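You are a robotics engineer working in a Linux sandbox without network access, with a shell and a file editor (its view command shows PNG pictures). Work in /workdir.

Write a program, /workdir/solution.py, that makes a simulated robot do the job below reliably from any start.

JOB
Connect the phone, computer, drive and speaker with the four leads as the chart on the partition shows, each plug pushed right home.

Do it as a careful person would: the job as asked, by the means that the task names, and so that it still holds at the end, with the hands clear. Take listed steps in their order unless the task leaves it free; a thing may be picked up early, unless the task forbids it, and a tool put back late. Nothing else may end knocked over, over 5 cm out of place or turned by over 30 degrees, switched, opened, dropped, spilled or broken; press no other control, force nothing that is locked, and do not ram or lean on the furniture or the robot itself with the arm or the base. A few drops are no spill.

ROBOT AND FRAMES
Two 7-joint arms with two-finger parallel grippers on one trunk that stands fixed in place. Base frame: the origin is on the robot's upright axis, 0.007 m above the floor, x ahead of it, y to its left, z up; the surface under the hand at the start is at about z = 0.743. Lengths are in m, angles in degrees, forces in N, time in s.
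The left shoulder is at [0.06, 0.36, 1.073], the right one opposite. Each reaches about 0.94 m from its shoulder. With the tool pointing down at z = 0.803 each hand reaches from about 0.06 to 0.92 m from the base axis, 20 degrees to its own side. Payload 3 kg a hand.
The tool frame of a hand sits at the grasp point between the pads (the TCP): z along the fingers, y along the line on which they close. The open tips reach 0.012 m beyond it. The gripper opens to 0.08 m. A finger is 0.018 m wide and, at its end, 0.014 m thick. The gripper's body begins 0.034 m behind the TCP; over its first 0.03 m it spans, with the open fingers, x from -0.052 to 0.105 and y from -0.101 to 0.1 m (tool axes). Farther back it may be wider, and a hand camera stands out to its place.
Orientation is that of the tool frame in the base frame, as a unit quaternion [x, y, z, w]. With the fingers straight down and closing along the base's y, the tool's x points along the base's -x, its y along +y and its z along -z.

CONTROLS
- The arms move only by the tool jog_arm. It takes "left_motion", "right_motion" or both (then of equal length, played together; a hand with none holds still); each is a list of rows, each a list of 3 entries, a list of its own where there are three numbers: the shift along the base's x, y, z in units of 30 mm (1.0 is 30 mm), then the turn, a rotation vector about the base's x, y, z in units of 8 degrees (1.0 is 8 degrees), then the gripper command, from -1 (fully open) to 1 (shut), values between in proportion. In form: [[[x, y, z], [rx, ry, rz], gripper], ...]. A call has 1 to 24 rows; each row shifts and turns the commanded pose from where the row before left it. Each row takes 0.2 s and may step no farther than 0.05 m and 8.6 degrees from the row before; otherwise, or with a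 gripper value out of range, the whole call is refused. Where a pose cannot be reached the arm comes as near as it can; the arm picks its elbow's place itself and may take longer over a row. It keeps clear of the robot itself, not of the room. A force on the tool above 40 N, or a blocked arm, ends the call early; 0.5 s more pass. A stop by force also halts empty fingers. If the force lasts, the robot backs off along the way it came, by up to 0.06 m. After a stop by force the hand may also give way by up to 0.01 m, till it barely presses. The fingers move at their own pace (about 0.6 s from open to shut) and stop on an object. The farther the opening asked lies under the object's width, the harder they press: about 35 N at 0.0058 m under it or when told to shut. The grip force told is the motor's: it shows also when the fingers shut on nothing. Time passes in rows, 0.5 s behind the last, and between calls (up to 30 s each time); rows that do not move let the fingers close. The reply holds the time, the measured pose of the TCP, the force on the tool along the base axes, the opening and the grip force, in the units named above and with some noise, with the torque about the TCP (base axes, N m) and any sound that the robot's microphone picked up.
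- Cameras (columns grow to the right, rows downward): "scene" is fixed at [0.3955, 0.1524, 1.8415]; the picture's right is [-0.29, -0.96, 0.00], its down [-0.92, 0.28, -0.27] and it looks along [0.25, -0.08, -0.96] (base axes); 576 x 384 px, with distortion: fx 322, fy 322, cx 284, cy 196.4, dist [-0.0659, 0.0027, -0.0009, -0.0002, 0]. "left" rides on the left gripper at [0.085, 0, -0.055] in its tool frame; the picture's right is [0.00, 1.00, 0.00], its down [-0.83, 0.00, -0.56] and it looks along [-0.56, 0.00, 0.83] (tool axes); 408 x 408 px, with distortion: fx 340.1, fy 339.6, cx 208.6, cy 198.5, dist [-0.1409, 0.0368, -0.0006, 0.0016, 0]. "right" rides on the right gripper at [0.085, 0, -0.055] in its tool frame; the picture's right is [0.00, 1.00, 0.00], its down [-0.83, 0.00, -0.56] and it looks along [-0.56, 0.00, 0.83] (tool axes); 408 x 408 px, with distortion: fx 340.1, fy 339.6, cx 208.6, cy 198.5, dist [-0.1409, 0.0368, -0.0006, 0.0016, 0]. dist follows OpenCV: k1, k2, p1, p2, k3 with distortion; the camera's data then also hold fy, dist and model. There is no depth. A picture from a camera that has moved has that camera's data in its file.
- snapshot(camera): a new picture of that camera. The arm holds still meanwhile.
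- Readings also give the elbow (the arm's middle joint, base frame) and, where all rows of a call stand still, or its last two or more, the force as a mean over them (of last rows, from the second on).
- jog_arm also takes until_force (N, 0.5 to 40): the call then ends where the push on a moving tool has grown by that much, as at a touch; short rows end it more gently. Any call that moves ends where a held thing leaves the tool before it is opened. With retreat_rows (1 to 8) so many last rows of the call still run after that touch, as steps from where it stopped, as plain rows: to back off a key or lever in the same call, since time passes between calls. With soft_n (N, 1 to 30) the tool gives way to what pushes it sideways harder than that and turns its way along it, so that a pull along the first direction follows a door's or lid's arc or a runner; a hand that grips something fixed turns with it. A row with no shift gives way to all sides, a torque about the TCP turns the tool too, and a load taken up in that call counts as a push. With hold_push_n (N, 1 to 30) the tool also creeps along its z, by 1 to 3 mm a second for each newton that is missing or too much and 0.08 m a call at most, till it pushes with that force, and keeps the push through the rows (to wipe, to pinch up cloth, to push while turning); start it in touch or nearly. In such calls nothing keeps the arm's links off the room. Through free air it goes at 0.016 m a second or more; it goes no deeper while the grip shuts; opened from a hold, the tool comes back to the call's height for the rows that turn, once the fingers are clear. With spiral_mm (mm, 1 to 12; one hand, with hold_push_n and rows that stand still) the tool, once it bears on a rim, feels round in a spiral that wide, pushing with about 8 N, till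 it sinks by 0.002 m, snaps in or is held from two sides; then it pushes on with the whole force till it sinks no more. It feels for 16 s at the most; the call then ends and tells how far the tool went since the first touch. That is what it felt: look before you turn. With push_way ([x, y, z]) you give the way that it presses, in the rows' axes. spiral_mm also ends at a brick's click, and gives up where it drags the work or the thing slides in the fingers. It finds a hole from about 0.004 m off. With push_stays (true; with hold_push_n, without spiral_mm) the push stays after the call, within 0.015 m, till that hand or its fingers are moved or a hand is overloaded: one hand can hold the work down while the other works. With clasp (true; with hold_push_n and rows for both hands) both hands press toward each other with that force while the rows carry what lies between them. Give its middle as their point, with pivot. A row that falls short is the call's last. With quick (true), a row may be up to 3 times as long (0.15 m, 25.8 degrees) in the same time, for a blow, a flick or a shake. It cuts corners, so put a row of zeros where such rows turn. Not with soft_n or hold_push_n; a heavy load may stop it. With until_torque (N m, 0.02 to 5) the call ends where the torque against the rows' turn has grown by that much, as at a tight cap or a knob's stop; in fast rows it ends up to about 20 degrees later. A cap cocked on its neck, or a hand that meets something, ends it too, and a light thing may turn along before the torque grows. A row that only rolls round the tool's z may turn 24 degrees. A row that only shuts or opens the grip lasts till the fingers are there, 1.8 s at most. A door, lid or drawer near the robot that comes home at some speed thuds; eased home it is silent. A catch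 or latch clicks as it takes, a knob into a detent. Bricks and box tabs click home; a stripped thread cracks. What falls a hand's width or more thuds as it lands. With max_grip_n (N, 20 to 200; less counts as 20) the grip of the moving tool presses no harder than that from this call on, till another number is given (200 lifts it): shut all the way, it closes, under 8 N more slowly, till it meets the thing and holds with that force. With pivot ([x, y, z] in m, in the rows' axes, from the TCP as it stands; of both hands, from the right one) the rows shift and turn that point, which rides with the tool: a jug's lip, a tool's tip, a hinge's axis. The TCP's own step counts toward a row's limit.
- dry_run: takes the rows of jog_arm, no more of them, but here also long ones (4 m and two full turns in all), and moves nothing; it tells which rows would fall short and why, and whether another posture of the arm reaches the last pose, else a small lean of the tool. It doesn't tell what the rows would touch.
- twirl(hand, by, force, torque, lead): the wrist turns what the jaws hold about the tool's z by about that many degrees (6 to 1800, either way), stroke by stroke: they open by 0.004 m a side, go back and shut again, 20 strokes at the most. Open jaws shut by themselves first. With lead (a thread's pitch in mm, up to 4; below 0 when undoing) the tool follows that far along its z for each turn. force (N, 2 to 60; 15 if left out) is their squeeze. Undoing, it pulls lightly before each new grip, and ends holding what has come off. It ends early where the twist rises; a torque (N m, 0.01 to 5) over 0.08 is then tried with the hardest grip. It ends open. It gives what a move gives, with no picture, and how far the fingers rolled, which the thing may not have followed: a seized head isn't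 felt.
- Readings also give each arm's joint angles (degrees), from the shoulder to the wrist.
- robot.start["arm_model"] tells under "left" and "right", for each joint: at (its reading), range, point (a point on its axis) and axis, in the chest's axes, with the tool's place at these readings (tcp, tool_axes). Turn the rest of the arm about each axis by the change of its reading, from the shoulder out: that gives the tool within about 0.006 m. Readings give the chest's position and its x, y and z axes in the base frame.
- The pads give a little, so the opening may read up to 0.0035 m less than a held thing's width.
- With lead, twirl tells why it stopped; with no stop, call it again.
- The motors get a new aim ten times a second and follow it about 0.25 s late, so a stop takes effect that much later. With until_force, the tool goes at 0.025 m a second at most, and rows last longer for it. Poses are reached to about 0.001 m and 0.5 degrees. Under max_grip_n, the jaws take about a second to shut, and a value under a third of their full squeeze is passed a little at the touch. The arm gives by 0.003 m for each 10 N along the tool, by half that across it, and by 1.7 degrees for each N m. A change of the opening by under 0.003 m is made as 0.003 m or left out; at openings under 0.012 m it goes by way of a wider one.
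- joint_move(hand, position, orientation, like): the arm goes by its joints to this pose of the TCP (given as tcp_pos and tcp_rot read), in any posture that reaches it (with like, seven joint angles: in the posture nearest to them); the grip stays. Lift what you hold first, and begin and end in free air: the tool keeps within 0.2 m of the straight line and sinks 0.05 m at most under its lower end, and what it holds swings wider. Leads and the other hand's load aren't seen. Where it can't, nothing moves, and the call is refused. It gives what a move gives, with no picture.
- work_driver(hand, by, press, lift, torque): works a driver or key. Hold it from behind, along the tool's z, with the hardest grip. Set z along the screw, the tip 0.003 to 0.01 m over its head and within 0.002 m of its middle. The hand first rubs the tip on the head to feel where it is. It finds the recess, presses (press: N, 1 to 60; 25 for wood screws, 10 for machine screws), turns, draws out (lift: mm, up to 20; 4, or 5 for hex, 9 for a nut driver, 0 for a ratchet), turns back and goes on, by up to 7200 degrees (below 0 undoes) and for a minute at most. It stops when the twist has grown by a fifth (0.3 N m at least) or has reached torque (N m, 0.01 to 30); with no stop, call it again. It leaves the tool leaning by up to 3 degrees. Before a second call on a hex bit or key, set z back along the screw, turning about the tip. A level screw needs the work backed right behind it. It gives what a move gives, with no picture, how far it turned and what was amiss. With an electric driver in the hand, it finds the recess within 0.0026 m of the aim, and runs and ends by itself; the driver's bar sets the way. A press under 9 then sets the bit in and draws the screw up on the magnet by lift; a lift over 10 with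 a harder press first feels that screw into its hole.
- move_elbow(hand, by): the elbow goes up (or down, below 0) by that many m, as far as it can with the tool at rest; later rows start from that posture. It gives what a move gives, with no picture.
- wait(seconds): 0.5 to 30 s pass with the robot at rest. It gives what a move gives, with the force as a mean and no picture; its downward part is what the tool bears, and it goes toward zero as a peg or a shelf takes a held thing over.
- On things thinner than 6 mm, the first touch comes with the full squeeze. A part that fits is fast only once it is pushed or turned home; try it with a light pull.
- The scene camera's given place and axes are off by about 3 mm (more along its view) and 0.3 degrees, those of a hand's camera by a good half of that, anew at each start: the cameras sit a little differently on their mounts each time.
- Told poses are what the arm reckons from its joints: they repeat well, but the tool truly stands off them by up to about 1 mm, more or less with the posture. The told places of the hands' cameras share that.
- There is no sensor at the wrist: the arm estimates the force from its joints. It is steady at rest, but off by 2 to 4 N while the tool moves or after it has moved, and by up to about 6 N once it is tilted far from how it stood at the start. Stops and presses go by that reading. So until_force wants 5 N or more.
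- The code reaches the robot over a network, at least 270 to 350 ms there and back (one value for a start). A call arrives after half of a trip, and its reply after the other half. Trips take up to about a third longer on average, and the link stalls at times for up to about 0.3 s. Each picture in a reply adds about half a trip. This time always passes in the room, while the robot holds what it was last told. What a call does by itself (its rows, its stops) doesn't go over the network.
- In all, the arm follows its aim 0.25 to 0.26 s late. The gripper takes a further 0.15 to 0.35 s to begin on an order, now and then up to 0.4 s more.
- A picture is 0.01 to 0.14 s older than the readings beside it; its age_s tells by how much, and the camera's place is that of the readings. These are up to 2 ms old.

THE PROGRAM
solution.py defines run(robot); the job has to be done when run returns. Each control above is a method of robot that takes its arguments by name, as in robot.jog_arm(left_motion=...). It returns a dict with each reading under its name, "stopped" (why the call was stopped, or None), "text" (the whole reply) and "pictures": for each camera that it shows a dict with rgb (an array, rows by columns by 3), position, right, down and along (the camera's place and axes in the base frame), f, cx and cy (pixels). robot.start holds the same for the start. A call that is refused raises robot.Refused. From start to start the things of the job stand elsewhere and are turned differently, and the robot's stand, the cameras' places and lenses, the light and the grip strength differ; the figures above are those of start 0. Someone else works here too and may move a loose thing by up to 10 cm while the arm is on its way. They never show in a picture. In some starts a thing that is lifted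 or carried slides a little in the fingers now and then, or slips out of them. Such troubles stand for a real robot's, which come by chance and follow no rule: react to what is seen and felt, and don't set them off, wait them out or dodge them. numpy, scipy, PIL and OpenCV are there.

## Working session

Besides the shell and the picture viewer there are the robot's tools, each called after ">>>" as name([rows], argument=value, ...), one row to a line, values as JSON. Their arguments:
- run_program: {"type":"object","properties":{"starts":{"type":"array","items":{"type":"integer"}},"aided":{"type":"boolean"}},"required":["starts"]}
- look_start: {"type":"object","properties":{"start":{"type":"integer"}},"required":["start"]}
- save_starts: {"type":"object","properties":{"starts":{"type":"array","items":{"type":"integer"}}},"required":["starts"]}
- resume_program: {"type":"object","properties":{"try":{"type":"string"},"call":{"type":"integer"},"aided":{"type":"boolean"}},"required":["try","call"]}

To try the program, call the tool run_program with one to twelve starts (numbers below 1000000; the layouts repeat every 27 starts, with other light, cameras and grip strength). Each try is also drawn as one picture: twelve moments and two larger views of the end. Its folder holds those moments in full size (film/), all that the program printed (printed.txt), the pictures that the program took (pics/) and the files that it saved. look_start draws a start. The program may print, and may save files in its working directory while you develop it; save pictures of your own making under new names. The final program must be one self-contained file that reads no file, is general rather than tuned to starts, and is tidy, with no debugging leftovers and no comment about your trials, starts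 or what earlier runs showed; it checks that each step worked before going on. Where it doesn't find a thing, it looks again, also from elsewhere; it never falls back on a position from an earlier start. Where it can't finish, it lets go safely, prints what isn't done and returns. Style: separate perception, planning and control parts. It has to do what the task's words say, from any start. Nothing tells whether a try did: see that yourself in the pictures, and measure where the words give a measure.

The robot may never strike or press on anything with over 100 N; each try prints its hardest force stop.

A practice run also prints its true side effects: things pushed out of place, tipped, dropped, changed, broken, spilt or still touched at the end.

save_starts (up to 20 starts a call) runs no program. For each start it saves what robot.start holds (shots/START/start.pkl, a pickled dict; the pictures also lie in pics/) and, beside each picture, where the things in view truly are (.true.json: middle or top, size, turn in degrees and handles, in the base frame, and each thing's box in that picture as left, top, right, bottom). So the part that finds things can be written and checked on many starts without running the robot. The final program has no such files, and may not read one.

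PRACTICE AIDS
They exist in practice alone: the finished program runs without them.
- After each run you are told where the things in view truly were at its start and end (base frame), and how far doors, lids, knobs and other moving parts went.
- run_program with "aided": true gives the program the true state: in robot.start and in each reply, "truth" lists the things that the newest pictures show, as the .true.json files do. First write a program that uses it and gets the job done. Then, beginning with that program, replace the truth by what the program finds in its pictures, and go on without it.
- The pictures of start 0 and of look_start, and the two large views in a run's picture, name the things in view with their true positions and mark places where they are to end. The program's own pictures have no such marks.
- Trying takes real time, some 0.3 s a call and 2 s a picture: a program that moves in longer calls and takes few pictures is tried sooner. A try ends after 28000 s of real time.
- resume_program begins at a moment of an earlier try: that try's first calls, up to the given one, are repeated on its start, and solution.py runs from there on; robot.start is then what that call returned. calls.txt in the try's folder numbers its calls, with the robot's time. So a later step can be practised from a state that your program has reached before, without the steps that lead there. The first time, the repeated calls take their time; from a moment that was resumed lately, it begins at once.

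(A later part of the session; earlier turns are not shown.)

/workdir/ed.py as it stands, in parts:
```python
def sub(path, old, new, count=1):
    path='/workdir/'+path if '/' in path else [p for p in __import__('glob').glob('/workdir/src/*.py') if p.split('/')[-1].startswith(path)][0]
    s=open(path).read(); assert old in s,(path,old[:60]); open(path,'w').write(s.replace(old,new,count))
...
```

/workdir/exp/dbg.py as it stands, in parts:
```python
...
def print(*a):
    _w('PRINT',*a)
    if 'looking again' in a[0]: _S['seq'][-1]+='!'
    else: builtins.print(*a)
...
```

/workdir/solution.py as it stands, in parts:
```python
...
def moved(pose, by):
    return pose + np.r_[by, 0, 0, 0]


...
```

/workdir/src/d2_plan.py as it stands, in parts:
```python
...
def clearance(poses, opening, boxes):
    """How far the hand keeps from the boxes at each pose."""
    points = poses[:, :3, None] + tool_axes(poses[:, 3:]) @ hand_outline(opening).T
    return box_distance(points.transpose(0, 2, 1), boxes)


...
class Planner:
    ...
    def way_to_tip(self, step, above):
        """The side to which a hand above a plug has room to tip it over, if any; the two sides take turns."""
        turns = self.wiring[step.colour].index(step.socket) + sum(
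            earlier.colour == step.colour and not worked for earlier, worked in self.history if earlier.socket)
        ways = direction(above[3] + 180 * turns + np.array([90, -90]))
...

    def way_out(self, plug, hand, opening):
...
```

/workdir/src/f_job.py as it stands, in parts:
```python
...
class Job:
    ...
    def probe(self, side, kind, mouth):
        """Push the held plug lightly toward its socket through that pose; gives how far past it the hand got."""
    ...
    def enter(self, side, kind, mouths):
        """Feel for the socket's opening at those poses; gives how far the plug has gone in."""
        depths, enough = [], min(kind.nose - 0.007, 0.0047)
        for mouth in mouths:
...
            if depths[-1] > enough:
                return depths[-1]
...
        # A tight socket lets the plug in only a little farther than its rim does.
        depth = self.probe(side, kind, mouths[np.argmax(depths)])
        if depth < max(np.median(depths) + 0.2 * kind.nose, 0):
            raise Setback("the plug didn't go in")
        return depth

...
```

```bash
cd /workdir && cat src/a_parts.py src/e_arms.py
```

```text
"""Connect the desk's devices with the four leads, as the chart on the partition shows.

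Lengths are in m and angles in degrees.  Once the row of sockets is found, everything is in the
desk frame: its origin is on the desk under the computer's OUT socket, x points into the sockets,
y along the row to the left and z up.
"""
import re
from contextlib import suppress
from dataclasses import dataclass, field, replace
from functools import cached_property
from itertools import combinations, product, takewhile

import cv2
import numpy as np
from scipy import ndimage
from scipy.optimize import least_squares, minimize
from scipy.signal import find_peaks
from scipy.spatial.transform import Rotation

# ======================================================================================
# The parts and their geometry
# ======================================================================================


@dataclass(frozen=True)
class Kind:
    """A type of connector."""
    width: float        # of the plug's body
    height: float
    nose: float         # length of the part that goes into the socket
    boot: float         # radius of the strain relief where it leaves the body
    cable: float        # diameter
    hole: tuple         # half the width and half the height of the socket's opening
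    round: bool = False


LAN = Kind(0.014, 0.012, 0.013, 0.0037, 0.0045, (0.0065, 0.0047))
USB = Kind(0.017, 0.010, 0.009, 0.0035, 0.0042, (0.0065, 0.0029))
JACK = Kind(0.010, 0.010, 0.014, 0.0045, 0.0040, (0.0023, 0.0023), round=True)
BODY = 0.028            # length of a plug's body; a plug's place is the middle of its body
BOOT = 0.010
LEAD_LENGTH = 0.385     # from plug to plug
LINE_POINTS = 97
CELL = 0.002            # of the grids on which the desk is searched


@dataclass(frozen=True)
class Socket:
    name: str
    kind: Kind
    y: float


SOCKETS = [             # from left to right, on the desk as on the chart
    Socket("network A", LAN, 0.390), Socket("network B", LAN, 0.354),
    Socket("phone LAN", LAN, 0.276), Socket("phone PC", LAN, 0.206),
    Socket("computer LAN", LAN, 0.120), Socket("computer USB", USB, 0.078),
    Socket("computer MIC", JACK, 0.038), Socket("computer OUT", JACK, 0.0),
    Socket("drive USB", USB, -0.072), Socket("speaker IN", JACK, -0.158)]
SOCKET_HEIGHT = 0.027
BEZEL = (0.011, 0.009)  # half the width and half the height of the light frame round a socket

FIXTURES = np.array([   # boxes that stand on the desk: x from, x to, y from, y to, top
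    [0.000, 0.060, 0.336, 0.408, 0.052],        # network outlet
    [0.000, 0.125, 0.162, 0.320, 0.057],        # phone
    [0.004, 0.140, 0.170, 0.222, 0.083],        # its handset
    [0.000, 0.130, -0.196, 0.143, 0.052],       # computer, drive and speaker
    [-1.000, 1.000, 0.535, 1.000, 1.000],       # the wall on the left
    [-0.140, 1.000, -1.000, -0.365, 0.130]])    # the printer

DESK_HEIGHT = 0.75      # roughly, in the base frame
CHART_X = 0.36          # the partition
DESK = (-0.46, 0.0, -0.36, 0.468)               # the free part of the desk: x from, x to, y from, y to

HUES = {"red": 0, "yellow": 48, "green": 133, "blue": -140}

SIDES = {"left": 1, "right": -1}
_TILT = np.arctan2(0.085, 0.125)
CAMERA_PLACE = np.array([0.085, 0.0, -0.055])   # a hand camera and its axes in the tool frame
CAMERA_AXES = np.array([[0, 1, 0], [-np.cos(_TILT), 0, -np.sin(_TILT)], [-np.sin(_TILT), 0, np.cos(_TILT)]])
FULL_OPENING = 0.08
TIP = 0.012             # reach of the fingers beyond the TCP
FINGER_HALF_WIDTH = 0.009
FINGER_THICKNESS = 0.014
PAD_GIVE = 0.0009       # the opening reads so much less than a held thing's width
ARM_GIVE = 0.00028      # in m for each N
POINTING_DOWN = np.diag([-1.0, 1.0, -1.0])
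ORIGIN = np.zeros(6)    # a pose is a place with a yaw, a roll and a lean


def turn(axis, angle):
    return Rotation.from_euler(axis, angle, degrees=True).as_matrix()


def axes_of(angles):
    """Axes from a yaw, a sideways roll (left side up) and a backward lean (front up)."""
    return turn("ZXY", np.asarray(angles, float) * [1, 1, -1])


def angles_of(axes):
    return Rotation.from_matrix(axes).as_euler("ZXY", degrees=True) * [1, 1, -1]


def tool_axes(angles):
    return axes_of(angles) @ POINTING_DOWN


def tool_angles(axes):
    return angles_of(axes @ POINTING_DOWN)


def wrap(angle):
    return (angle + 180) % 360 - 180


def direction(heading):
    return np.stack([np.cos(np.radians(heading)), np.sin(np.radians(heading))], -1)


def heading_of(vector):
    return np.degrees(np.arctan2(vector[..., 1], vector[..., 0]))


def norm(vectors):
    return np.linalg.norm(vectors, axis=-1)


def ramp(value, zero_at, one_at):
    return np.clip((value - zero_at) / (one_at - zero_at), 0, 1)


def length_of(line):
    return norm(np.diff(line, axis=0)).sum()


def resample(line, count):
    """So many evenly spaced points along a polyline."""
    along = np.r_[0, np.cumsum(norm(np.diff(line, axis=0)))]
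    return np.stack([np.interp(np.linspace(0, along[-1], count), along, c) for c in line.T], -1)


def box_corners(box):
    return np.array(list(product(box[0:2], box[2:4], (0, box[4]))))


@dataclass(frozen=True)
class Frame:
    """An upright frame, given in the base frame."""
    origin: tuple = (0.0, 0.0, 0.0)
    yaw: float = 0.0

    @property
    def axes(self):
        return turn("z", self.yaw)

    def from_base(self, points):
        return (np.asarray(points) - self.origin) @ self.axes

    def to_base(self, points):
        return np.asarray(points) @ self.axes.T + self.origin


def moved(pose, by):
    return pose + np.r_[by, 0, 0, 0]


def carried(pose, start, end):
    """Where a pose goes that rides along with another from start to end."""
    change = axes_of(end[3:]) @ axes_of(start[3:]).T
    return np.r_[end[:3] + change @ (pose[:3] - start[:3]), angles_of(change @ axes_of(pose[3:]))]


def crossings(first, second):
    """Which segments of two polylines cross, seen from above."""
    def straddled(line, points):
        along, to = np.diff(line, axis=-2)[..., None, :], points[..., None, :, :] - line[..., :-1, None, :]
        return np.diff(along[..., 0] * to[..., 1] > along[..., 1] * to[..., 0])

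    return straddled(first, second) & straddled(second, first).swapaxes(-1, -2)


def wrist_yaw(side, shoulder, place, yaw):
    """That yaw, give or take a full turn, as the wrist of that arm comes to it."""
    middle = heading_of(place - shoulder) - 45 * SIDES[side]
    return middle + wrap(yaw - middle)


def looking_at(target, distance, yaw, lean):
    """The pose from which the hand's camera has the target in the middle of its picture."""
    axes = tool_axes((yaw, 0, lean))
    return np.r_[target - axes @ (CAMERA_PLACE + distance * CAMERA_AXES[2]), yaw, 0, lean]


@dataclass(eq=False)
class Plug:
    colour: str
    kind: Kind
    pose: np.ndarray            # the middle of its body, and its yaw, roll and lean; its x is its nose
    socket: Socket = None       # the one that it sits in

    def points(self, local):
        return self.pose[:3] + np.asarray(local) @ axes_of(self.pose[3:]).T

    @classmethod
    def seated(cls, colour, socket):
        return cls(colour, socket.kind, np.array([-BODY / 2, socket.y, SOCKET_HEIGHT, 0, 0, 0]), socket)


@dataclass(eq=False)
class Lead:
    plugs: list
    line: np.ndarray            # evenly spaced points from the first plug to the second
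    under: set = field(default_factory=set)     # the colours of the leads that lie on it


# ======================================================================================
# Control
# ======================================================================================

RESTS = {"left": (0.42, -0.02, 0.18), "right": (0.29, -0.17, 0.11)}      # from the shoulders
ELBOW_LIMIT = 0.39              # in y; much beyond it the arm touches the wall
SHOULDER_RANGE = (-90, 90)      # of the first joint; wound farther, it keeps the elbow from coming upright


class Setback(Exception):
    """A step did not work out."""


class Linkage:
    """A model of an arm's joints, in the base frame."""

    def __init__(self, model, chest):
        self.readings, self.ranges = np.array(model["at"]), np.array([SHOULDER_RANGE, *model["range"][1:]])
        self.points = np.vstack([model["point"], model["tcp"]]) + chest
        self.axes = np.vstack([model["axis"], model["tool_axes"]])

    def bent(self, angles):
        """At those angles: the places of the joints and the TCP, the tool's axes and how each joint moves the tool."""
        points, axes = self.points.copy(), self.axes.copy()
        for joint, angle in enumerate(np.radians(angles - self.readings)):
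            rotation = cv2.Rodrigues(-angle * axes[joint])[0]
            points[joint:] = points[joint] + (points[joint:] - points[joint]) @ rotation
            axes[joint:] = axes[joint:] @ rotation
        return points, axes[7:].T, np.c_[np.cross(axes[:7], points[7] - points[:7]), axes[:7]].T

    def reaching(self, angles, place, axes):
        """The angles nearest to these that bring the tool to a pose close by."""
        for _ in range(2):
            points, now, slopes = self.bent(angles)
            miss = np.r_[place - points[7], Rotation.from_matrix(axes @ now.T).as_rotvec()]
            angles = angles + np.degrees(slopes.T @ np.linalg.solve(slopes @ slopes.T + 1e-4 * np.eye(6), miss))
        return angles

    def postures(self, angles):
        """Other angles that leave the tool where it is, with the elbow swung to either side."""
        if abs(angles[0]) > 90:         # the same shape of the arm, with the shoulder unwound
            angles = angles * [1, -1, 1, 1, 1, 1, 1] - 180 * np.sign(angles) * [1, 0, 1, 0, 0, 0, 0]
        points, axes, slopes = self.bent(angles)
        for way in np.outer((1, -1), np.linalg.svd(slopes)[2][-1]):
            swung = angles
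            for _ in range(6):
                free = np.linalg.svd(self.bent(swung)[2])[2][-1]
                way = free * np.sign(free @ way)
                swung = self.reaching(swung + 12 * way, points[7], axes)
                yield swung

    def awkwardness(self, angles, frame, poses):
        """Along a path, how near the elbow gets to the wall and the joints to their stops, and how far it sags."""
        worst = np.zeros(3)
        for place, axes in zip(frame.to_base(poses[:, :3]), frame.axes @ tool_axes(poses[:, 3:])):
            angles = self.reaching(angles, place, axes)
            shoulder, elbow, wrist = frame.from_base(self.bent(angles)[0][[1, 3, 5]])
            overrun = np.max((angles[:, None] - self.ranges) * [-1, 1])
            sag = (elbow - shoulder)[:2] @ direction(heading_of(wrist - shoulder) + 90)
            worst = np.maximum(worst, [(elbow[1] - ELBOW_LIMIT) / 0.015, overrun / 10 + 1, abs(sag) / 0.1])
        return worst @ worst


class Arms:
    """Both arms, moved and read in a chosen frame."""

    def __init__(self, robot):
        self.robot, self.reply, self.frame = robot, robot.start, Frame()
        self.grips = {side: -1.0 for side in SIDES}
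        self.sounds = set()
        self.mounts = {side: find_mount(robot.start["pictures"][side], self.opening(side)) for side in SIDES}
        self.linkages = {side: Linkage(robot.start["arm_model"][side], robot.start["chest position"]) for side in SIDES}

    def opening(self, side):
        return self.reply[f"{side}_grip_width"]

    def holds(self, side):
        return self.grips[side] == 1 and self.opening(side) > 0.0015

    def force(self, side):
        return np.array(self.reply[f"{side}_contact_force"]) @ self.frame.axes

    def angles(self, side):
        return np.array(self.reply[f"{side}_joint angles"])

    def shoulder(self, side):
        return self.frame.from_base(self.linkages[side].points[0])

    def pose(self, side):
        place = self.frame.from_base(self.reply[f"{side}_tcp_pos"])
        angles = tool_angles(self.frame.axes.T @ Rotation.from_quat(self.reply[f"{side}_tcp_rot"]).as_matrix())
        angles[0] = wrist_yaw(side, self.shoulder(side), place, angles[0])
        return np.r_[place, angles]

    def view(self, side, picture):
        return View(picture, self.frame, self.mounts[side], self.opening(side))

    def look(self, side):
        return self.view(side, self.robot.snapshot(camera=side)["pictures"][side])

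    def poses_along(self, side, path, step):
        poses = [self.pose(side)]
        for target in np.atleast_2d(path):
            change = target - poses[-1]
            count = int(max(norm(change[:3]) / step, norm(change[3:]) / 7)) + 1
            poses += list(np.linspace(poses[-1], target, count + 1)[1:])
        return np.array(poses)

    def rows(self, side, path, step):
        poses = self.poses_along(side, path, step)
        turned = Rotation.from_matrix(self.frame.axes @ tool_axes(poses[:, 3:]))
        shifts = np.diff(poses[:, :3], axis=0) @ self.frame.axes.T / 0.03
        turns = (turned[1:] * turned[:-1].inv()).as_rotvec(degrees=True) / 8
        return [[shift, rotation, self.grips[side]] for shift, rotation in zip(shifts.tolist(), turns.tolist())]

    def call(self, control, **arguments):
        """False if the call was stopped."""
        try:
            self.reply = control(**arguments)
        except self.robot.Refused as refusal:
            raise Setback(f"a move was refused ({refusal})") from None
        self.sounds.update(re.findall(r"\w+", str(self.reply.get("heard", ""))))
        return not self.reply["stopped"]

    def jog(self, side, rows, **options):
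        return all(self.call(self.robot.jog_arm, **{f"{side}_motion": rows[first:first + 24]}, **options)
                   for first in range(0, len(rows), 24))

    def move(self, side, path, step=0.045, **options):
        return self.jog(side, self.rows(side, path, step), **options)

    def shift(self, side, by, step=0.045, **options):
        return self.move(side, moved(self.pose(side), by), step, **options)

    def ask_opening(self, side, opening):
        """The opening that the fingers go to with the next move."""
        self.grips[side] = float(np.clip(1 - 2 * opening / FULL_OPENING, -1, 1))

    def grip(self, side, opening):
        self.ask_opening(side, opening)
        self.jog(side, [[[0, 0, 0], [0, 0, 0], self.grips[side]]])
        return self.opening(side)

    def better_posture(self, side, path):
        """The joint angles, with the tool where it is, from which the arm would do clearly better along a path."""
        linkage, poses = self.linkages[side], self.poses_along(side, path, 0.045)
        poses = poses[stretch(self.shoulder(side), poses) < REACH]
        best, bound = None, linkage.awkwardness(self.angles(side), self.frame, poses) - 0.8
        for posture in linkage.postures(self.angles(side)) if bound > 0 else ():
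            score = linkage.awkwardness(posture, self.frame, poses)
            if score < bound:
                best, bound = posture, score
        return best

    def place_elbow(self, side, path):
        """With the hand in free air, swing the elbow to where it does best along a path that is to come."""
        start = self.pose(side)
        for _ in range(4):
            angles, posture = self.angles(side), self.better_posture(side, np.vstack([start, path]))
            if posture is None:
                break
            if abs(angles[1]) < 5:      # with two of the shoulder's axes in line, no other posture is found
                way = np.linalg.pinv(self.linkages[side].bent(angles)[2])[1, :3] @ self.frame.axes
                self.shift(side, way / (way @ way) * np.radians(-8 - angles[1]))
                continue
            with suppress(Setback):
                self.call(self.robot.joint_move, hand=side, position=list(self.reply[f"{side}_tcp_pos"]),
                          orientation=list(self.reply[f"{side}_tcp_rot"]), like=posture.tolist())
            note("tuck", was=str(angles), ask=str(posture), now=str(self.reply[f"{side}_joint angles"]), gain=side)
        if norm((self.pose(side) - start)[:3]) > 0.01:
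            self.move(side, start)

    def fly(self, side, path):
        """Move through free air."""
        self.place_elbow(side, path)
        return self.move(side, path)
```

```bash
cd /workdir && cat src/b_camera.py
```

```text
# ======================================================================================
# Perception
# ======================================================================================


class View:
    """A picture of a hand camera, with the camera's place in a given frame."""

    def __init__(self, picture, frame=Frame(), mount=(0, 0, 0), opening=FULL_OPENING):
        self.picture, self.mount, self.opening = picture, mount, opening
        self.rgb = np.asarray(picture["rgb"], np.float32)
        self.grey = self.rgb.mean(2)
        left, _, right = np.linalg.svd([picture["right"], picture["down"], picture["along"]])
        self.axes = left @ right @ frame.axes
        self.tool_axes = self.axes.T @ CAMERA_AXES
        self.tcp = frame.from_base(picture["position"]) - self.tool_axes @ CAMERA_PLACE
        self.place = self.from_tool(CAMERA_PLACE + mount)

    def in_frame(self, frame):
        return View(self.picture, frame, self.mount, self.opening)

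    def from_tool(self, points):
        return self.tcp + np.asarray(points) @ self.tool_axes.T

    def project(self, points):
        """Pixels of points; what is out of view lands outside the picture."""
        p = self.picture
        k1, k2, p1, p2, k3 = p.get("dist", [0] * 5)
        local = (np.asarray(points) - self.place) @ self.axes.T
        depth = np.maximum(local[..., 2], 0.01)
        x, y = local[..., 0] / depth, local[..., 1] / depth
        r2 = np.minimum(x * x + y * y, 1.2)
        gain = 1 + r2 * (k1 + r2 * (k2 + r2 * k3)) + 2 * p1 * y + 2 * p2 * x
        return np.stack([(x * gain + p2 * r2) * p["f"] + p["cx"],
                         (y * gain + p1 * r2) * p.get("fy", p["f"]) + p["cy"]], -1)

    def rays(self, pixels):
        p = self.picture
        matrix = np.array([[p["f"], 0, p["cx"]], [0, p.get("fy", p["f"]), p["cy"]], [0, 0, 1.0]])
        flat = cv2.undistortPoints(np.asarray(pixels, float).reshape(-1, 1, 2), matrix,
                                   np.asarray(p.get("dist", [0] * 5), float))[:, 0]
        rays = np.c_[flat, np.ones(len(flat))] @ self.axes
        return rays / norm(rays)[:, None]

    def at_height(self, pixels, z):
        rays = self.rays(pixels)
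        return self.place + rays * ((z - self.place[2]) / np.minimum(rays[:, 2], -0.05))[:, None]

    def sample(self, image, points):
        """The image's values at a grid of points, 0 where they are out of view."""
        pixels = self.project(points).astype(np.float32)
        return cv2.remap(np.asarray(image, np.float32), pixels[..., 0], pixels[..., 1], cv2.INTER_LINEAR)

    def covered_by(self, solids):
        """The pixels that convex solids, each given by its corners, cover."""
        mask = np.zeros(self.grey.shape, np.uint8)
        for corners in solids:
            cv2.fillConvexPoly(mask, cv2.convexHull(np.round(self.project(corners)).astype(np.int32)), 1)
        return mask > 0

    @cached_property
    def fingers(self):
        half = self.opening / 2 + 0.0012
        solids = []
        for side in (-1, 1):
            pad = product((-0.0095, 0.0095), side * (half + np.array([0, 0.014])), (-0.008, 0.0095))
            shank = [(x, side * (half + y), z) for x in (-0.011, 0.011)
                     for y, z in ((0.005, -0.006), (0.015, -0.004), (0.012, -0.035), (0.030, -0.035))]
            solids += [self.from_tool(list(pad)), self.from_tool(shank)]
        return self.covered_by(solids)

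    @cached_property
    def colours(self):
        """Hue, chroma and saturation of each pixel, with the desk taken for white."""
        rgb = cv2.GaussianBlur(self.rgb, (0, 0), 0.7)
        near = rgb[:2 * len(rgb) // 3].reshape(-1, 3)
        rgb = rgb / np.median(near[near.sum(1) >= np.median(near.sum(1))], 0)
        a, b = rgb[..., 0] - (rgb[..., 1] + rgb[..., 2]) / 2, (rgb[..., 1] - rgb[..., 2]) * 0.866
        chroma = np.hypot(a, b)
        return np.degrees(np.arctan2(b, a)), chroma, chroma / np.maximum(rgb.max(2), 0.08)

    def strength(self, colour):
        """How strongly each pixel shows that colour."""
        hue, chroma, _ = self.colours
        return chroma * (np.abs(wrap(hue - HUES[colour])) < 30)

    @cached_property
    def shares(self):
        """For each lead's colour, how much of each pixel it fills."""
        hue, chroma, saturation = self.colours
        near = np.ones((5, 5), np.uint8)
        shares = {}
        for colour, own_hue in HUES.items():
            strength = self.strength(colour)
            purity = (strength > 0) * saturation / (0.45 if colour == "green" else 0.62)
            core = (np.abs(wrap(hue - own_hue)) < 22) & (purity > 0.55) & (chroma > 0.05)
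            share = np.maximum(strength / (cv2.dilate(strength, near) + 1e-6), 2.5 * purity - 1.3)
            shares[colour] = np.clip(share, 0, 1) * cv2.dilate(core.astype(np.uint8), near)
        return shares

    def shown(self, colour, behind=()):
        """The pixels at which neither the fingers, another lead nor those solids could hide that colour."""
        others = sum(share for other, share in self.shares.items() if other != colour) > 0.4
        return ~(ndimage.binary_dilation(others) | self.fingers | self.covered_by(behind))


def plane_grid(origin, across, down, columns, rows):
    return (np.asarray(origin, float) + np.multiply.outer(rows, down)[:, None]
            + np.multiply.outer(columns, across)[None])


# ---- the cameras' mounts -------------------------------------------------------------

def find_mount(picture, opening):
    """How far a hand camera sits off its told place, by the edges of the dark finger pads."""
    view = View(picture)
    image = np.log(cv2.GaussianBlur(view.grey, (0, 0), 1.0) + 60)
    steps = np.linspace(0, 1, 12)[:, None]
    back_edge = [0.0088, 0.0092, -0.0019] + steps * [0, 0, 0.010]
    top_edge = [0.0060, 0.0086, -0.0049] + steps * [-0.012, 0, 0]
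    edges = np.r_[back_edge, top_edge] + [0, opening / 2, 0]
    light, dark = (np.r_[points, points * [1, -1, 1]] for points in (edges + [0, 6e-4, 0], edges - [0, 6e-4, 0]))

    def contrast(offsets):
        values = [ndimage.map_coordinates(image.T, np.moveaxis(view.project(view.from_tool(
            points - offsets[:, None])), -1, 0), order=1, mode="nearest") for points in (light, dark)]
        return (values[0] - values[1]).mean(1)

    grid = np.array(list(product(np.arange(-0.006, 0.0061, 0.0006), repeat=3)))
    start = grid[np.argmax(contrast(grid))]
    return minimize(lambda offset: -contrast(offset[None])[0], start, method="Nelder-Mead",
                    options={"initial_simplex": start + np.r_[np.zeros((1, 3)), 4e-4 * np.eye(3)],
                             "xatol": 2e-5}).x


# ---- the sockets ---------------------------------------------------------------------

def socket_pattern(kind, across, up, blur):
    """A socket's light bezel as seen from the front, at offsets from its middle."""
    bezel = np.maximum(np.abs(across) - BEZEL[0], np.abs(up) - BEZEL[1])
    if kind.round:
        hole = np.hypot(across, up) - kind.hole[0]
    else:
        hole = np.maximum(np.abs(across) - kind.hole[0], np.abs(up) - kind.hole[1])
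    return (0.5 + 0.5 * np.tanh(np.minimum(hole, -bezel) / blur)).astype(np.float32)


def socket_sightings(view, height):
    """(score, kind, ray) of all that looks like a socket facing the robot at about that height."""
    ys = view.place[1] + np.arange(-0.35, 0.35, 0.001)
    zs = height + np.arange(-0.035, 0.035, 0.001)
    across, up = np.meshgrid(np.arange(-14, 15) * 0.001, np.arange(-10, 11) * 0.001)
    found = []
    for x in view.place[0] + np.arange(0.08, 0.55, 0.015):
        grid = plane_grid((x, 0, 0), (0, 1, 0), (0, 0, 1), ys, zs)
        front = view.sample(view.grey + 1, grid)
        seen = ndimage.minimum_filter(front, across.shape)[10:-10, 14:-14] > 0
        for kind in (LAN, USB, JACK):
            score = seen * cv2.matchTemplate(front, socket_pattern(kind, across, up, 0.0011), cv2.TM_CCOEFF_NORMED)
            for row, column in np.argwhere((score > 0.5) & (score == ndimage.maximum_filter(score, 9))):
                ray = grid[row + 10, column + 14] - view.place
                found.append((score[row, column], kind, ray / norm(ray)))
    kept = []
    for score, kind, ray in sorted(found, key=lambda sighting: -sighting[0]):
        if len(kept) < 40 and all(kind is not other[1] or norm(ray - other[2]) > 0.012 for other in kept):
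            kept.append((score, kind, ray))
    return kept


def row_through(places, rays, ys, start):
    """The desk frame whose sockets lie nearest to the rays along which they were seen."""
    sockets = np.c_[np.zeros(len(ys)), ys, np.full(len(ys), SOCKET_HEIGHT)]

    def misses(x):
        return np.cross(Frame(x[:3], x[3]).to_base(sockets) - places, rays).ravel()

    x = least_squares(misses, np.r_[start.origin, start.yaw], loss="soft_l1", f_scale=0.0005,
                      x_scale=[1, 1, 1, 100], gtol=None).x
    return Frame(tuple(x[:3]), x[3])


def find_row(views, desk_height):
    """The desk frame from views in the base frame, or None if too few sockets agree on it."""
    sightings = [(view.place, *s) for view in views for s in socket_sightings(view, desk_height + SOCKET_HEIGHT)]
    pairs = [(place, score, ray, socket.y) for place, score, kind, ray in sightings
             for socket in SOCKETS if socket.kind is kind]
    if not pairs:
        return None
    places, scores, rays, ys = map(np.array, zip(*pairs))
    best = (0, None, None)
    for z, yaw in product(desk_height + np.arange(-0.02, 0.021, 0.004), range(-20, 21)):
        points = places + rays * ((z + SOCKET_HEIGHT - places[:, 2]) / rays[:, 2])[:, None]
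        origins = points[:, :2] - np.outer(ys, direction(yaw + 90))
        apart = norm(origins[:, None] - origins[None])
        votes = np.exp(-0.5 * (apart / 0.003) ** 2) @ (scores - 0.45)
        winner = np.argmax(votes)
        if votes[winner] > best[0]:
            best = (votes[winner], Frame((*origins[winner], z), yaw), apart[winner] < 0.007)
    _, frame, agree = best
    if len(set(ys[agree])) < 6:
        return None
    return row_through(places[agree], rays[agree], ys[agree], frame)


def locate_socket(view, socket, reach, hidden):
    """A socket's place on the row's front, within reach of where it is expected, and how well it matches."""
    step, slack = 0.0003, int(reach / 0.0003)
    light_case = socket.name.startswith("network")
    half = np.round((np.array(BEZEL) + (-0.0008 if light_case else 0.0012)) / step).astype(int)
    expected = np.array([0, socket.y, SOCKET_HEIGHT])
    grid = plane_grid(expected, (0, step, 0), (0, 0, step), *(np.arange(-n - slack, n + slack + 1) for n in half))
    seen = (view.sample(~hidden, grid) > 0.99).astype(np.float32)
    front = view.sample(view.grey / 100, grid) * seen
    pattern = socket_pattern(socket.kind, *np.meshgrid(*(np.arange(-n, n + 1) * step for n in half)), 0.0006)

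    def total(image, weights):
        return cv2.matchTemplate(image, weights, cv2.TM_CCORR)

    ones = np.ones_like(pattern)
    count = np.maximum(total(seen, ones), 1)
    sum_front, sum_pattern = total(front, ones), total(seen, pattern)
    spread = ((total(front ** 2, ones) - sum_front ** 2 / count)
              * (total(seen, pattern ** 2) - sum_pattern ** 2 / count))
    score = (total(front, pattern) - sum_front * sum_pattern / count) / np.sqrt(np.maximum(spread, 1.0))
    score[count < 0.2 * pattern.size] = 0
    row, column = np.unravel_index(np.argmax(score), score.shape)
    if min(row, column) == 0 or max(row, column) == 2 * slack:
        return expected, 0.0

    def summit(before, peak, after):
        return 0.5 * (before - after) / (before - 2 * peak + after - 1e-9)

    offset = [0, column - slack + summit(*score[row, column - 1:column + 2]),
              row - slack + summit(*score[row - 1:row + 2, column])]
    return expected + step * np.array(offset), float(score[row, column])


def refine_row(views, frame):
    """The desk frame, made exact with close views of the sockets."""
    for reach in (0.007, 0.003):
        places, rays, ys = [], [], []
        for view in (view.in_frame(frame) for view in views):
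            hidden = view.fingers
            for socket in SOCKETS:
                outline = plane_grid((0, socket.y, SOCKET_HEIGHT), (0, BEZEL[0], 0), (0, 0, BEZEL[1]), (-1, 1), (-1, 1))
                if view.sample(~hidden, outline).min() < 1:
                    continue
                point, score = locate_socket(view, socket, reach, hidden)
                if score > 0.6:
                    places.append(frame.to_base(view.place))
                    rays.append(frame.axes @ (point - view.place) / norm(point - view.place))
                    ys.append(socket.y)
        if len(set(ys)) < 6:
            return None
        frame = row_through(np.array(places), np.array(rays), np.array(ys), frame)
    return frame


# ---- the chart -----------------------------------------------------------------------

def read_chart(view):
    """For each lead's colour, the two sockets that the chart joins with it; None if it can't be read."""
    grid = plane_grid((CHART_X, 0, 0), (0, -1, 0), (0, 0, -1),
                      np.arange(-0.45, 0.45, 0.001), np.arange(-0.27, -0.02, 0.001))
    hue, chroma, saturation = view.colours
    clear = ~view.fingers
    strokes, tops = {}, []
    for colour, own_hue in HUES.items():
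        ink = (np.abs(wrap(hue - own_hue)) < 25) & (saturation > 0.2) & (chroma > 0.1) & clear
        ink = ndimage.binary_closing(view.sample(ink, grid) > 0.4, np.ones((9, 1)))
        ink = ndimage.binary_opening(ndimage.binary_dilation(ink, np.ones((1, 3))), np.ones((22, 1)))
        upright = [(rows, columns) for rows, columns in ndimage.find_objects(ndimage.label(ink)[0])
                   if columns.stop - columns.start < 16]
        upright.sort(key=lambda stroke: stroke[0].start - stroke[0].stop)
        if len(upright) < 2:
            return None
        strokes[colour] = sorted((columns.start + columns.stop - 1) / 2 for _, columns in upright[:2])
        tops += [rows.start for rows, _ in upright[:2]]
    top, ends = int(np.median(tops)), np.concatenate(list(strokes.values()))
    band = view.sample(view.grey, grid)[max(top - 5, 0):top + 4]
    profile = ndimage.uniform_filter(band, (4, 6)).min(0)
    darkness = 1 - profile / np.maximum(ndimage.grey_closing(profile, 21), 1)
    marks, _ = find_peaks(darkness, distance=14)
    marks = marks[(marks > ends.min() - 33) & (marks < ends.max() + 20)]
    marks = np.sort(marks[np.argsort(-darkness[marks])[:len(SOCKETS)]])
    if len(marks) < len(SOCKETS):
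        return None
    wiring = {}
    for colour, columns in strokes.items():
        misses = np.abs(marks[None] - np.array(columns)[:, None])
        wiring[colour] = [SOCKETS[index] for index in misses.argmin(1)]
        if misses.min(1).max() > 5 or wiring[colour][0].kind is not wiring[colour][1].kind:
            return None
    return wiring if len({socket for pair in wiring.values() for socket in pair}) == 2 * len(wiring) else None
```

```bash
cd /workdir && cat src/c_leads.py
```

```text
# ---- the plugs and leads -------------------------------------------------------------

def find_cartridges(views):
    """Boxes round the ink cartridges and their holder, found by the magenta one; none if it isn't seen."""
    for view in views:
        hue, chroma, saturation = view.colours
        labels, count = ndimage.label(ndimage.binary_closing(
            (np.abs(wrap(hue + 45)) < 25) & (saturation > 0.35) & (chroma > 0.08), np.ones((7, 7))))
        sizes = np.bincount(labels.ravel())[1:]
        if count and sizes.max() > 100:
            points = view.at_height(np.argwhere(labels == 1 + sizes.argmax())[:, ::-1], 0.042)
            x, y, _ = np.percentile(points, (2, 98), axis=0).mean(0)
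            return np.array([[x - 0.024, x + 0.038, y - 0.048, y + 0.086, 0.065],
                             [x - 0.030, x + 0.044, y - 0.059, y + 0.095, 0.020]])
    return np.zeros((0, 5))


def plug_solids(kind):
    """Corners of a plug's nose, body, boot and the start of its cable, and of the space where that goes on."""
    ring, square = direction(np.arange(0, 360, 30)), np.array(list(product((-1, 1), repeat=2)))

    def solid(*sections):
        return np.concatenate([np.c_[np.full(len(section), x), section] for x, section in sections])

    if kind.round:
        body = solid((BODY / 2, ring * kind.width / 2), (-BODY / 2, ring * kind.width / 2))
    else:
        half = np.array([BODY, kind.width, kind.height]) / 2 - 0.0007 * (1 - np.eye(3))
        body = (np.array(list(product((-1, 1), repeat=3)))[:, None] * half).reshape(-1, 3)
    nose = (ring if kind.round else square) * kind.hole
    end, cable = -BODY / 2 - BOOT, ring * kind.cable / 2
    return (solid((BODY / 2, nose), (BODY / 2 + kind.nose, nose)), body,
            solid((-BODY / 2, ring * kind.boot), (end, 1.2 * cable)), solid((end, cable), (end - 0.005, cable)),
            solid((end - 0.010, ring * 0.005), (end - 0.030, ring * 0.020)))


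def plug_hull(kind):
    """Corners of a solid a little larger than a plug's body and nose."""
    body = product((-BODY / 2, BODY / 2 + 0.001), (-kind.width / 2, kind.width / 2), (-0.006, kind.height / 2))
    tip = product((BODY / 2 + kind.nose + 0.001,), (-kind.hole[0], kind.hole[0]), (-0.005, kind.hole[1]))
    return np.array([*body, *tip])


def outline_distance(view, plug, solids, pixels):
    """How many pixels these lie outside the plug's outline."""
    distance = np.inf
    for solid in solids:
        corners = view.project(plug.points(solid))
        hull = corners[cv2.convexHull(corners.astype(np.float32), returnPoints=False)[:, 0]]
        outward = (np.roll(hull, -1, 0) - hull)[:, ::-1] * [1, -1]
        outward /= norm(outward)[:, None] + 1e-9
        distance = np.minimum(distance, (pixels @ outward.T - (hull * outward).sum(1)).max(1))
    return distance


def fit_plug(views, plug, spread, behind=()):
    """The plug moved so that its outline fits the views, and the overlap reached (0 to 1).

    spread tells how far it may be off along and about its own axes, in the order of a pose.
    """
    nose, *solids, tail = plug_solids(plug.kind)
    spread = np.asarray(spread, float)
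    free = np.flatnonzero(spread)

    def posed(x):
        change = np.zeros(6)
        change[free] = x[1:] * spread[free]
        angles = angles_of(axes_of(plug.pose[3:]) @ axes_of(change[3:]))
        return replace(plug, pose=np.r_[plug.points(change[:3]), angles])

    def cover(x):
        moved_plug = posed(x)
        distance = np.concatenate([outline_distance(v, moved_plug, solids, p) for v, p in zip(views, pixels)])
        return 0.5 - 0.5 * np.tanh((distance - 0.3 - 0.3 * x[0]) / blur)

    shown = [view.shown(plug.colour, behind) for view in views]
    x = np.zeros(len(free) + 1)
    for blur in (2.5, 1.3):
        pixels, seen, area = [], [], 0
        for view, mask in zip(views, shown):
            inside = view.covered_by([posed(x).points(solid) for solid in solids])
            margin = 3 + 0.004 * view.picture["f"] / norm(plug.pose[:3] - view.place)
            near = cv2.distanceTransform((~inside).astype(np.uint8), cv2.DIST_L2, 3) < margin
            nose_first = (view.place - plug.pose[:3])[:2] @ direction(plug.pose[3]) > BODY / 2
            near &= mask & ~view.covered_by([posed(x).points(solid) for solid in (tail, nose)[:1 + nose_first]])
            pixels.append(np.argwhere(near)[:, ::-1].astype(float))
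            seen.append(view.shares[plug.colour][near])
            area += cv2.contourArea(cv2.convexHull(view.project(posed(x).points(solids[0])).astype(np.float32)))
        seen = np.concatenate(seen)
        if seen.sum() <= 0.3 * area:
            return plug, 0.0
        x = least_squares(lambda x: np.r_[cover(x) - seen, x], x, method="lm", xtol=1e-3, ftol=1e-4).x
    model = cover(x)
    return posed(x), float(np.minimum(model, seen).sum() / max(np.maximum(model, seen).sum(), 0.9 * area))


def find_plugs(view, colour, kind, around=None, behind=()):
    """(overlap, plug) for all that looks like a plug of that colour on the desk, or around a given place."""
    if around is None:
        xs, ys, z = np.arange(DESK[0], 0.005, 0.002), np.arange(DESK[2], DESK[3], 0.002), kind.height / 2
    else:
        xs, ys, z = around[0] + np.arange(-0.03, 0.03, 0.002), around[1] + np.arange(-0.03, 0.03, 0.002), around[2]
    grid = plane_grid((0, 0, z), (1, 0, 0), (0, 1, 0), xs, ys)
    share = view.shares[colour] * view.shown(colour, behind)
    thickness = ndimage.gaussian_filter(view.sample(share, grid), 2.5)
    peaks = np.argwhere((thickness == ndimage.maximum_filter(thickness, 11)) & (thickness > 0.4))
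    side = kind.width / 2 + 0.007
    marks = np.array([(x, y * kind.width, 1) for x in np.linspace(-0.011, 0.011, 5) for y in (-0.35, 0, 0.35)]
                     + [(x, 0, 1.5) for x in (-0.018, -0.022, -0.026)] + [(x, 0, -1.5) for x in (0.019, 0.023, 0.027)]
                     + [(x, y, -0.7) for x in np.linspace(-0.011, 0.011, 5) for y in (-side, side)])
    poses = np.array([(x, y, 0, yaw, 0, 0) for x in np.arange(-4, 5) * 0.002 for y in np.arange(-4, 5) * 0.002
                      for yaw in range(-180, 180, 10)])
    offsets = poses[:, None, :3] + (marks * [1, 1, 0]) @ axes_of(poses[:, 3:]).transpose(0, 2, 1)
    found = []
    for row, column in sorted(peaks, key=lambda peak: -thickness[tuple(peak)])[:4]:
        best = np.argmax(view.sample(share, grid[row, column] + offsets) @ marks[:, 2])
        plug = Plug(colour, kind, moved(poses[best], grid[row, column]))
        plug, overlap = fit_plug([view], plug, (0.006, 0.006, 0, 25, 0, 0), behind)
        if overlap > 0.6:
            found.append((overlap, plug))
    return found


def cable_costs(views, plugs, behind):
    """A grid over the desk and, for each of its points, how little it looks like the cable of those plugs."""
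    colour = plugs[0].colour
    grid = plane_grid((0, 0, 0.002), (0, 1, 0), (1, 0, 0), np.arange(*DESK[2:], CELL), np.arange(*DESK[:2], CELL))
    for plug in plugs:
        sag = np.clip(norm(grid[..., :2] - plug.pose[:2]) / 0.16, 0, 1)
        grid[..., 2] = np.maximum(grid[..., 2], plug.pose[2] * (0.5 + 0.5 * np.cos(np.pi * sag)))
    own, bare = np.zeros((2, *grid.shape[:2]))
    for view in views:
        hidden = view.fingers | view.covered_by([*behind, *(plug.points(plug_hull(plug.kind)) for plug in plugs)])
        own = np.maximum(own, view.sample(view.strength(colour) * ~hidden, grid))
        bare = np.maximum(bare, view.sample((view.colours[1] < 0.08) & ~hidden, grid))
    return grid, 1 / (4 - 3 * bare + 50 * ramp(own, 0.02, 0.15 if colour == "green" else 0.30) ** 2)


def trace_lead(views, plugs, behind):
    """The smooth line of a lead's length between two plugs, or from one, and what share of it is seen."""
    grid, costs = cable_costs(views, plugs, behind)
    step, bends = 2 * CELL, np.array([-30, -15, -6, 0, 6, 15, 30])
    tails = [plug.points([-0.028, 0, 0])[:2] for plug in plugs]
    count = round((LEAD_LENGTH - 0.028 * len(plugs)) / step)

    def cells(places):
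        return tuple(np.clip(np.round((places - grid[0, 0, :2]) / CELL), 0, np.array(costs.shape) - 1).astype(int).T)

    places, headings, totals = tails[0][None], np.array([plugs[0].pose[3] + 180]), np.zeros(1)
    trail, endings = [], []
    for done in range(1, count + 9):
        parents = np.repeat(np.arange(len(places)), len(bends))
        headings = (headings[:, None] + bends).ravel()
        places = places[parents] + step * direction(headings)
        totals = (totals[:, None] + (bends / 70) ** 2).ravel() + costs[cells(places)]
        too_far = np.maximum(norm(places - tails[-1]) / step - (count + 8 - done), 0) * (len(plugs) - 1)
        order = np.argsort(totals + too_far)
        states = np.c_[places // step, headings % 360 // 30] @ [1e5, 1e2, 1]
        kept = order[np.sort(np.unique(states[order], return_index=True)[1])[:2000]]
        places, headings, totals = places[kept], headings[kept], totals[kept]
        trail.append((places, parents[kept]))
        final = totals + 0.05 * abs(done - count)
        for plug in plugs[1:]:
            final = final + norm(places - tails[1]) / step + (wrap(headings - plug.pose[3]) / 60) ** 2
        if done > 0.75 * count:
            endings.append((final.min(), done, final.argmin()))
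    _, done, index = min(endings)
    path = []
    for places, parents in trail[done - 1::-1]:
        path.insert(0, places[index])
        index = parents[index]
    path = np.array(path)
    retraced = np.tril(norm(path[:, None] - path) < 0.003, -6).any(1)
    line = resample(np.vstack([plugs[0].pose[:3], np.c_[path, grid[cells(path)][:, 2]],
                               *(plug.pose[:3] for plug in plugs[1:])]), 160)
    line[4:-4] = ndimage.gaussian_filter1d(line, 2, axis=0, mode="nearest")[4:-4]
    return resample(line, LINE_POINTS), float(np.mean(ramp(costs[cells(path)], 0.4, 0.15) * ~retraced))


def seated_plug(views, colour, socket):
    """The plug that sits in that socket, right home or part of the way, or None."""
    home = Plug.seated(colour, socket)
    best, best_overlap = None, 0.55
    for view, out in product(views, (0, socket.kind.nose / 2)):
        plug, overlap = fit_plug([view], replace(home, pose=moved(home.pose, (-out, 0, 0))), (0.004, 0.003, 0, 8, 0, 0))
        x, y, _, yaw = (plug.pose - home.pose)[:4]
        if overlap > best_overlap and -socket.kind.nose < x < 0.006 and abs(y) < 0.004 and abs(yaw) < 12:
            best, best_overlap = replace(home, pose=moved(home.pose, (min(x, 0), 0, 0))), overlap
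    return best


def find_lead(views, colour, kind, seated, behind, guess):
    """The lead of that colour, of which the seated plugs are known, or None if it isn't made out.

    With guess, one plug may be hidden: it is taken to lie where the cable goes out of sight.
    """
    loose = []
    found = [sighting for view in views for sighting in find_plugs(view, colour, kind, behind=behind)]
    for overlap, plug in sorted(found, key=lambda sighting: -sighting[0]):
        if all(norm(plug.pose[:2] - other.pose[:2]) > 0.025 for other in seated + [p for _, p in loose]):
            loose.append((overlap, plug))
    best, best_score = None, 0.3
    for choice in combinations(loose[:4], 2 - len(seated)):
        plugs = seated + [plug for _, plug in choice]
        line, seen = trace_lead(views, plugs, behind)
        misfit = abs(length_of(line) / LEAD_LENGTH - 1)
        score = min(overlap for overlap, _ in choice) + seen - 1 - 1.5 * misfit if choice else 1
        if score > best_score:
            best, best_score = Lead(plugs, line), score
    if guess and not best and (seated or loose):
        plug = seated[0] if seated else loose[0][1]
        line, seen = trace_lead(views, [plug], behind)
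        if seen > 0.65:
            end = np.r_[line[-1, :2], kind.height / 2, heading_of(line[-1] - line[-9]), 0, 0]
            best = Lead([plug, Plug(colour, kind, end)], line)
    return best


def mark_layers(views, leads):
    """Note in each lead which others lie on it: at a crossing, the lower one's colour fades."""
    strengths = {colour: np.max([view.sample(view.strength(colour), lead.line[None])[0] for view in views], 0)
                 for colour, lead in leads.items()}
    kept = {colour: ndimage.minimum_filter1d(own, 5) / (np.median(own) + 1e-6) for colour, own in strengths.items()}
    for first, second in combinations(leads, 2):
        for i, j in np.argwhere(crossings(leads[first].line, leads[second].line)):
            lower, upper = (first, second) if kept[first][i] < kept[second][j] else (second, first)
            leads[lower].under.add(upper)


def find_again(view, plug, behind):
    """That plug as a closer view shows it, or None if it no longer lies about there."""
    found = [(overlap, seen) for overlap, seen in find_plugs(view, plug.colour, plug.kind, plug.pose, behind)
             if abs(wrap(seen.pose[3] - plug.pose[3])) < 25]
    return max(found, key=lambda sighting: sighting[0])[1] if found else None


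def locate_plug(views, plug, behind):
    """The exact pose of a plug that was found in one of the views: on the desk, unless it is clearly raised."""
    flat, overlap = fit_plug(views, plug, (0.004, 0.004, 0, 10, 0, 0), behind)
    best, best_overlap = flat if overlap > 0.7 else plug, max(overlap + 0.05, 0.75)
    ray = views[0].place - plug.pose[:3]
    for rise in (0.005, 0.015, 0.025) if overlap < 0.85 else ():
        guess = replace(plug, pose=moved(plug.pose, ray * rise / ray[2]))
        raised, overlap = fit_plug(views, guess, (0.004, 0.004, 0.004, 10, 0, 0), behind)
        if overlap > best_overlap and raised.pose[2] > plug.pose[2] + 0.003:
            best, best_overlap = raised, overlap
    return best


def sight_plug_and_socket(view, plug, hand, socket):
    """A held plug's pose against the hand, the overlap of its fit, and the socket's offset in y."""
    held, overlap = fit_plug([view], plug, (0.002, 0.001, 0.002, 0, 5, 6))
    hold = carried(held.pose, hand, ORIGIN)
    hidden = view.fingers | view.covered_by([held.points(plug_hull(socket.kind))])
    place, match = locate_socket(view, socket, 0.004, hidden)
    note("socket", off=place - [0, socket.y, SOCKET_HEIGHT], match=match)
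    aside = place[1] - socket.y
    # The plug sits midway between the fingers, so where it seems to be shows the camera's squint.
    squint = hold[1] * norm(place - view.place) / norm(held.pose[:3] - view.place) if overlap > 0.6 else aside / 2
    return hold, overlap, (aside - squint) * (match > 0.6)


def locate_cable(view, colour, place, yaw):
    """The sideways shift from a place to the nearest cable of that colour that runs about along the yaw."""
    along, across = axes_of((yaw, 0, 0)).T[:2]
    offsets = np.arange(-0.02, 0.02, 0.0005)
    grid = plane_grid(np.r_[place[:2], 0.003], across, along, offsets, np.linspace(-0.005, 0.005, 7))
    peaks, _ = find_peaks(ndimage.gaussian_filter1d(view.sample(view.shares[colour], grid).mean(0), 3), height=0.35)
    return across * min(offsets[peaks], key=abs) if len(peaks) else None


def find_snag(view, behind):
    """The heading toward the slack of a lead that hangs on the raised fingers, or None.

    There it looks far thicker than on the desk, and over a greater length than a plug.
    """
    touching = ndimage.binary_dilation(view.fingers, iterations=8)
    hidden = ndimage.binary_dilation(view.covered_by(behind), iterations=8)
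    for lead in ((share > 0.5) & ~hidden for share in view.shares.values()):
        thick = ndimage.binary_opening(lead, cv2.getStructuringElement(cv2.MORPH_ELLIPSE, (10, 10)))
        labels, _ = ndimage.label(thick)
        lengths = [norm(np.ptp(np.argwhere(labels == label), axis=0)) for label in np.unique(labels[thick & touching])]
        if max(lengths, default=0) > 110:
            pixels = np.argwhere(lead)
            points = view.at_height(pixels[:, ::-1], thick[tuple(pixels.T)] * 0.7 * view.tcp[2])
            return heading_of(direction(heading_of(points - view.tcp)).mean(0))
    return None
```

```bash
cd /workdir && grep -n "room = clearance(np.array(\[moved(above" src/d2_plan.py; grep -n "np.median(depths)" src/f_job.py
python3 - <<'E'
from ed import *
s=open('/workdir/src/d2_plan.py').read()
if 'room = clearance(np.array([moved(above' in s:
    sub('d2','''        room = clearance(np.array([moved(above, np.r_[0.025 * way, -0.012]) for way in ways]), 0.012, self.boxes)
        return next(iter(ways[room > 0]), None)
''','''        start, end = (clearance(np.array([moved(above, np.r_[ahead * way, -0.012]) for way in ways]), 0.012, self.boxes)
                      for ahead in (-0.005, 0.025))
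        return next(iter(ways[(start > 0.003) & (end > 0)]), None)
''')
s=open('/workdir/src/f_job.py').read()
if 'depths.append(self.probe(side, kind, mouth))' in s:
    sub('f','''            depths.append(self.probe(side, kind, mouth))
            if depths[-1] > enough:
                return depths[-1]
            enough = min(enough, max(depths[-1], -0.003) + 0.38 * kind.nose)
''','''            depths.append(max(self.probe(side, kind, mouth), -0.003))
            if depths[-1] > enough:
                return depths[-1]
            enough = min(enough, depths[-1] + 0.38 * kind.nose)
''')
E
./build.sh final; python3 -m pyflakes solution.py 2>&1 | head; awk 'length>120' solution.py | wc -l; grep -n "note(\|open(\|pickle\|imwrite" solution.py; wc solution.py; python3 -c "import solution"; rm -rf src_044; cp -r src src_044
```

```text
342:        room = clearance(np.array([moved(above, np.r_[0.025 * way, -0.012]) for way in ways]), 0.012, self.boxes)
297:        if depth < max(np.median(depths) + 0.2 * kind.nose, 0):
python3.13: No module named pyflakes
0
 1839 11311 95353 solution.py
```

```bash
cd /workdir && python3 - <<'E'
import ast,re,collections
s=open('solution.py').read(); t=ast.parse(s)
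names=set()
for n in ast.walk(t):
    if isinstance(n,(ast.FunctionDef,ast.ClassDef)): names.add(n.name)
    if isinstance(n,(ast.Import,ast.ImportFrom)): names|={a.asname or a.name for a in n.names}
for n in t.body:
    if isinstance(n,ast.Assign): names|={x.id for x in n.targets if isinstance(x,ast.Name)}
c=collections.Counter(re.findall(r'\w+',s))
print('unused:',[n for n in names if c[n]<2])
for f in ast.walk(t):
    if isinstance(f,ast.FunctionDef):
        st={x.id for x in ast.walk(f) if isinstance(x,ast.Name) and isinstance(x.ctx,ast.Store)}|{a.arg for a in f.args.args}
        ld={x.id for x in ast.walk(f) if isinstance(x,ast.Name) and isinstance(x.ctx,ast.Load)}
        u=st-ld-{'_','self'}
        if u: print(f.name,u)
E
```

```text
unused: ['run']
```

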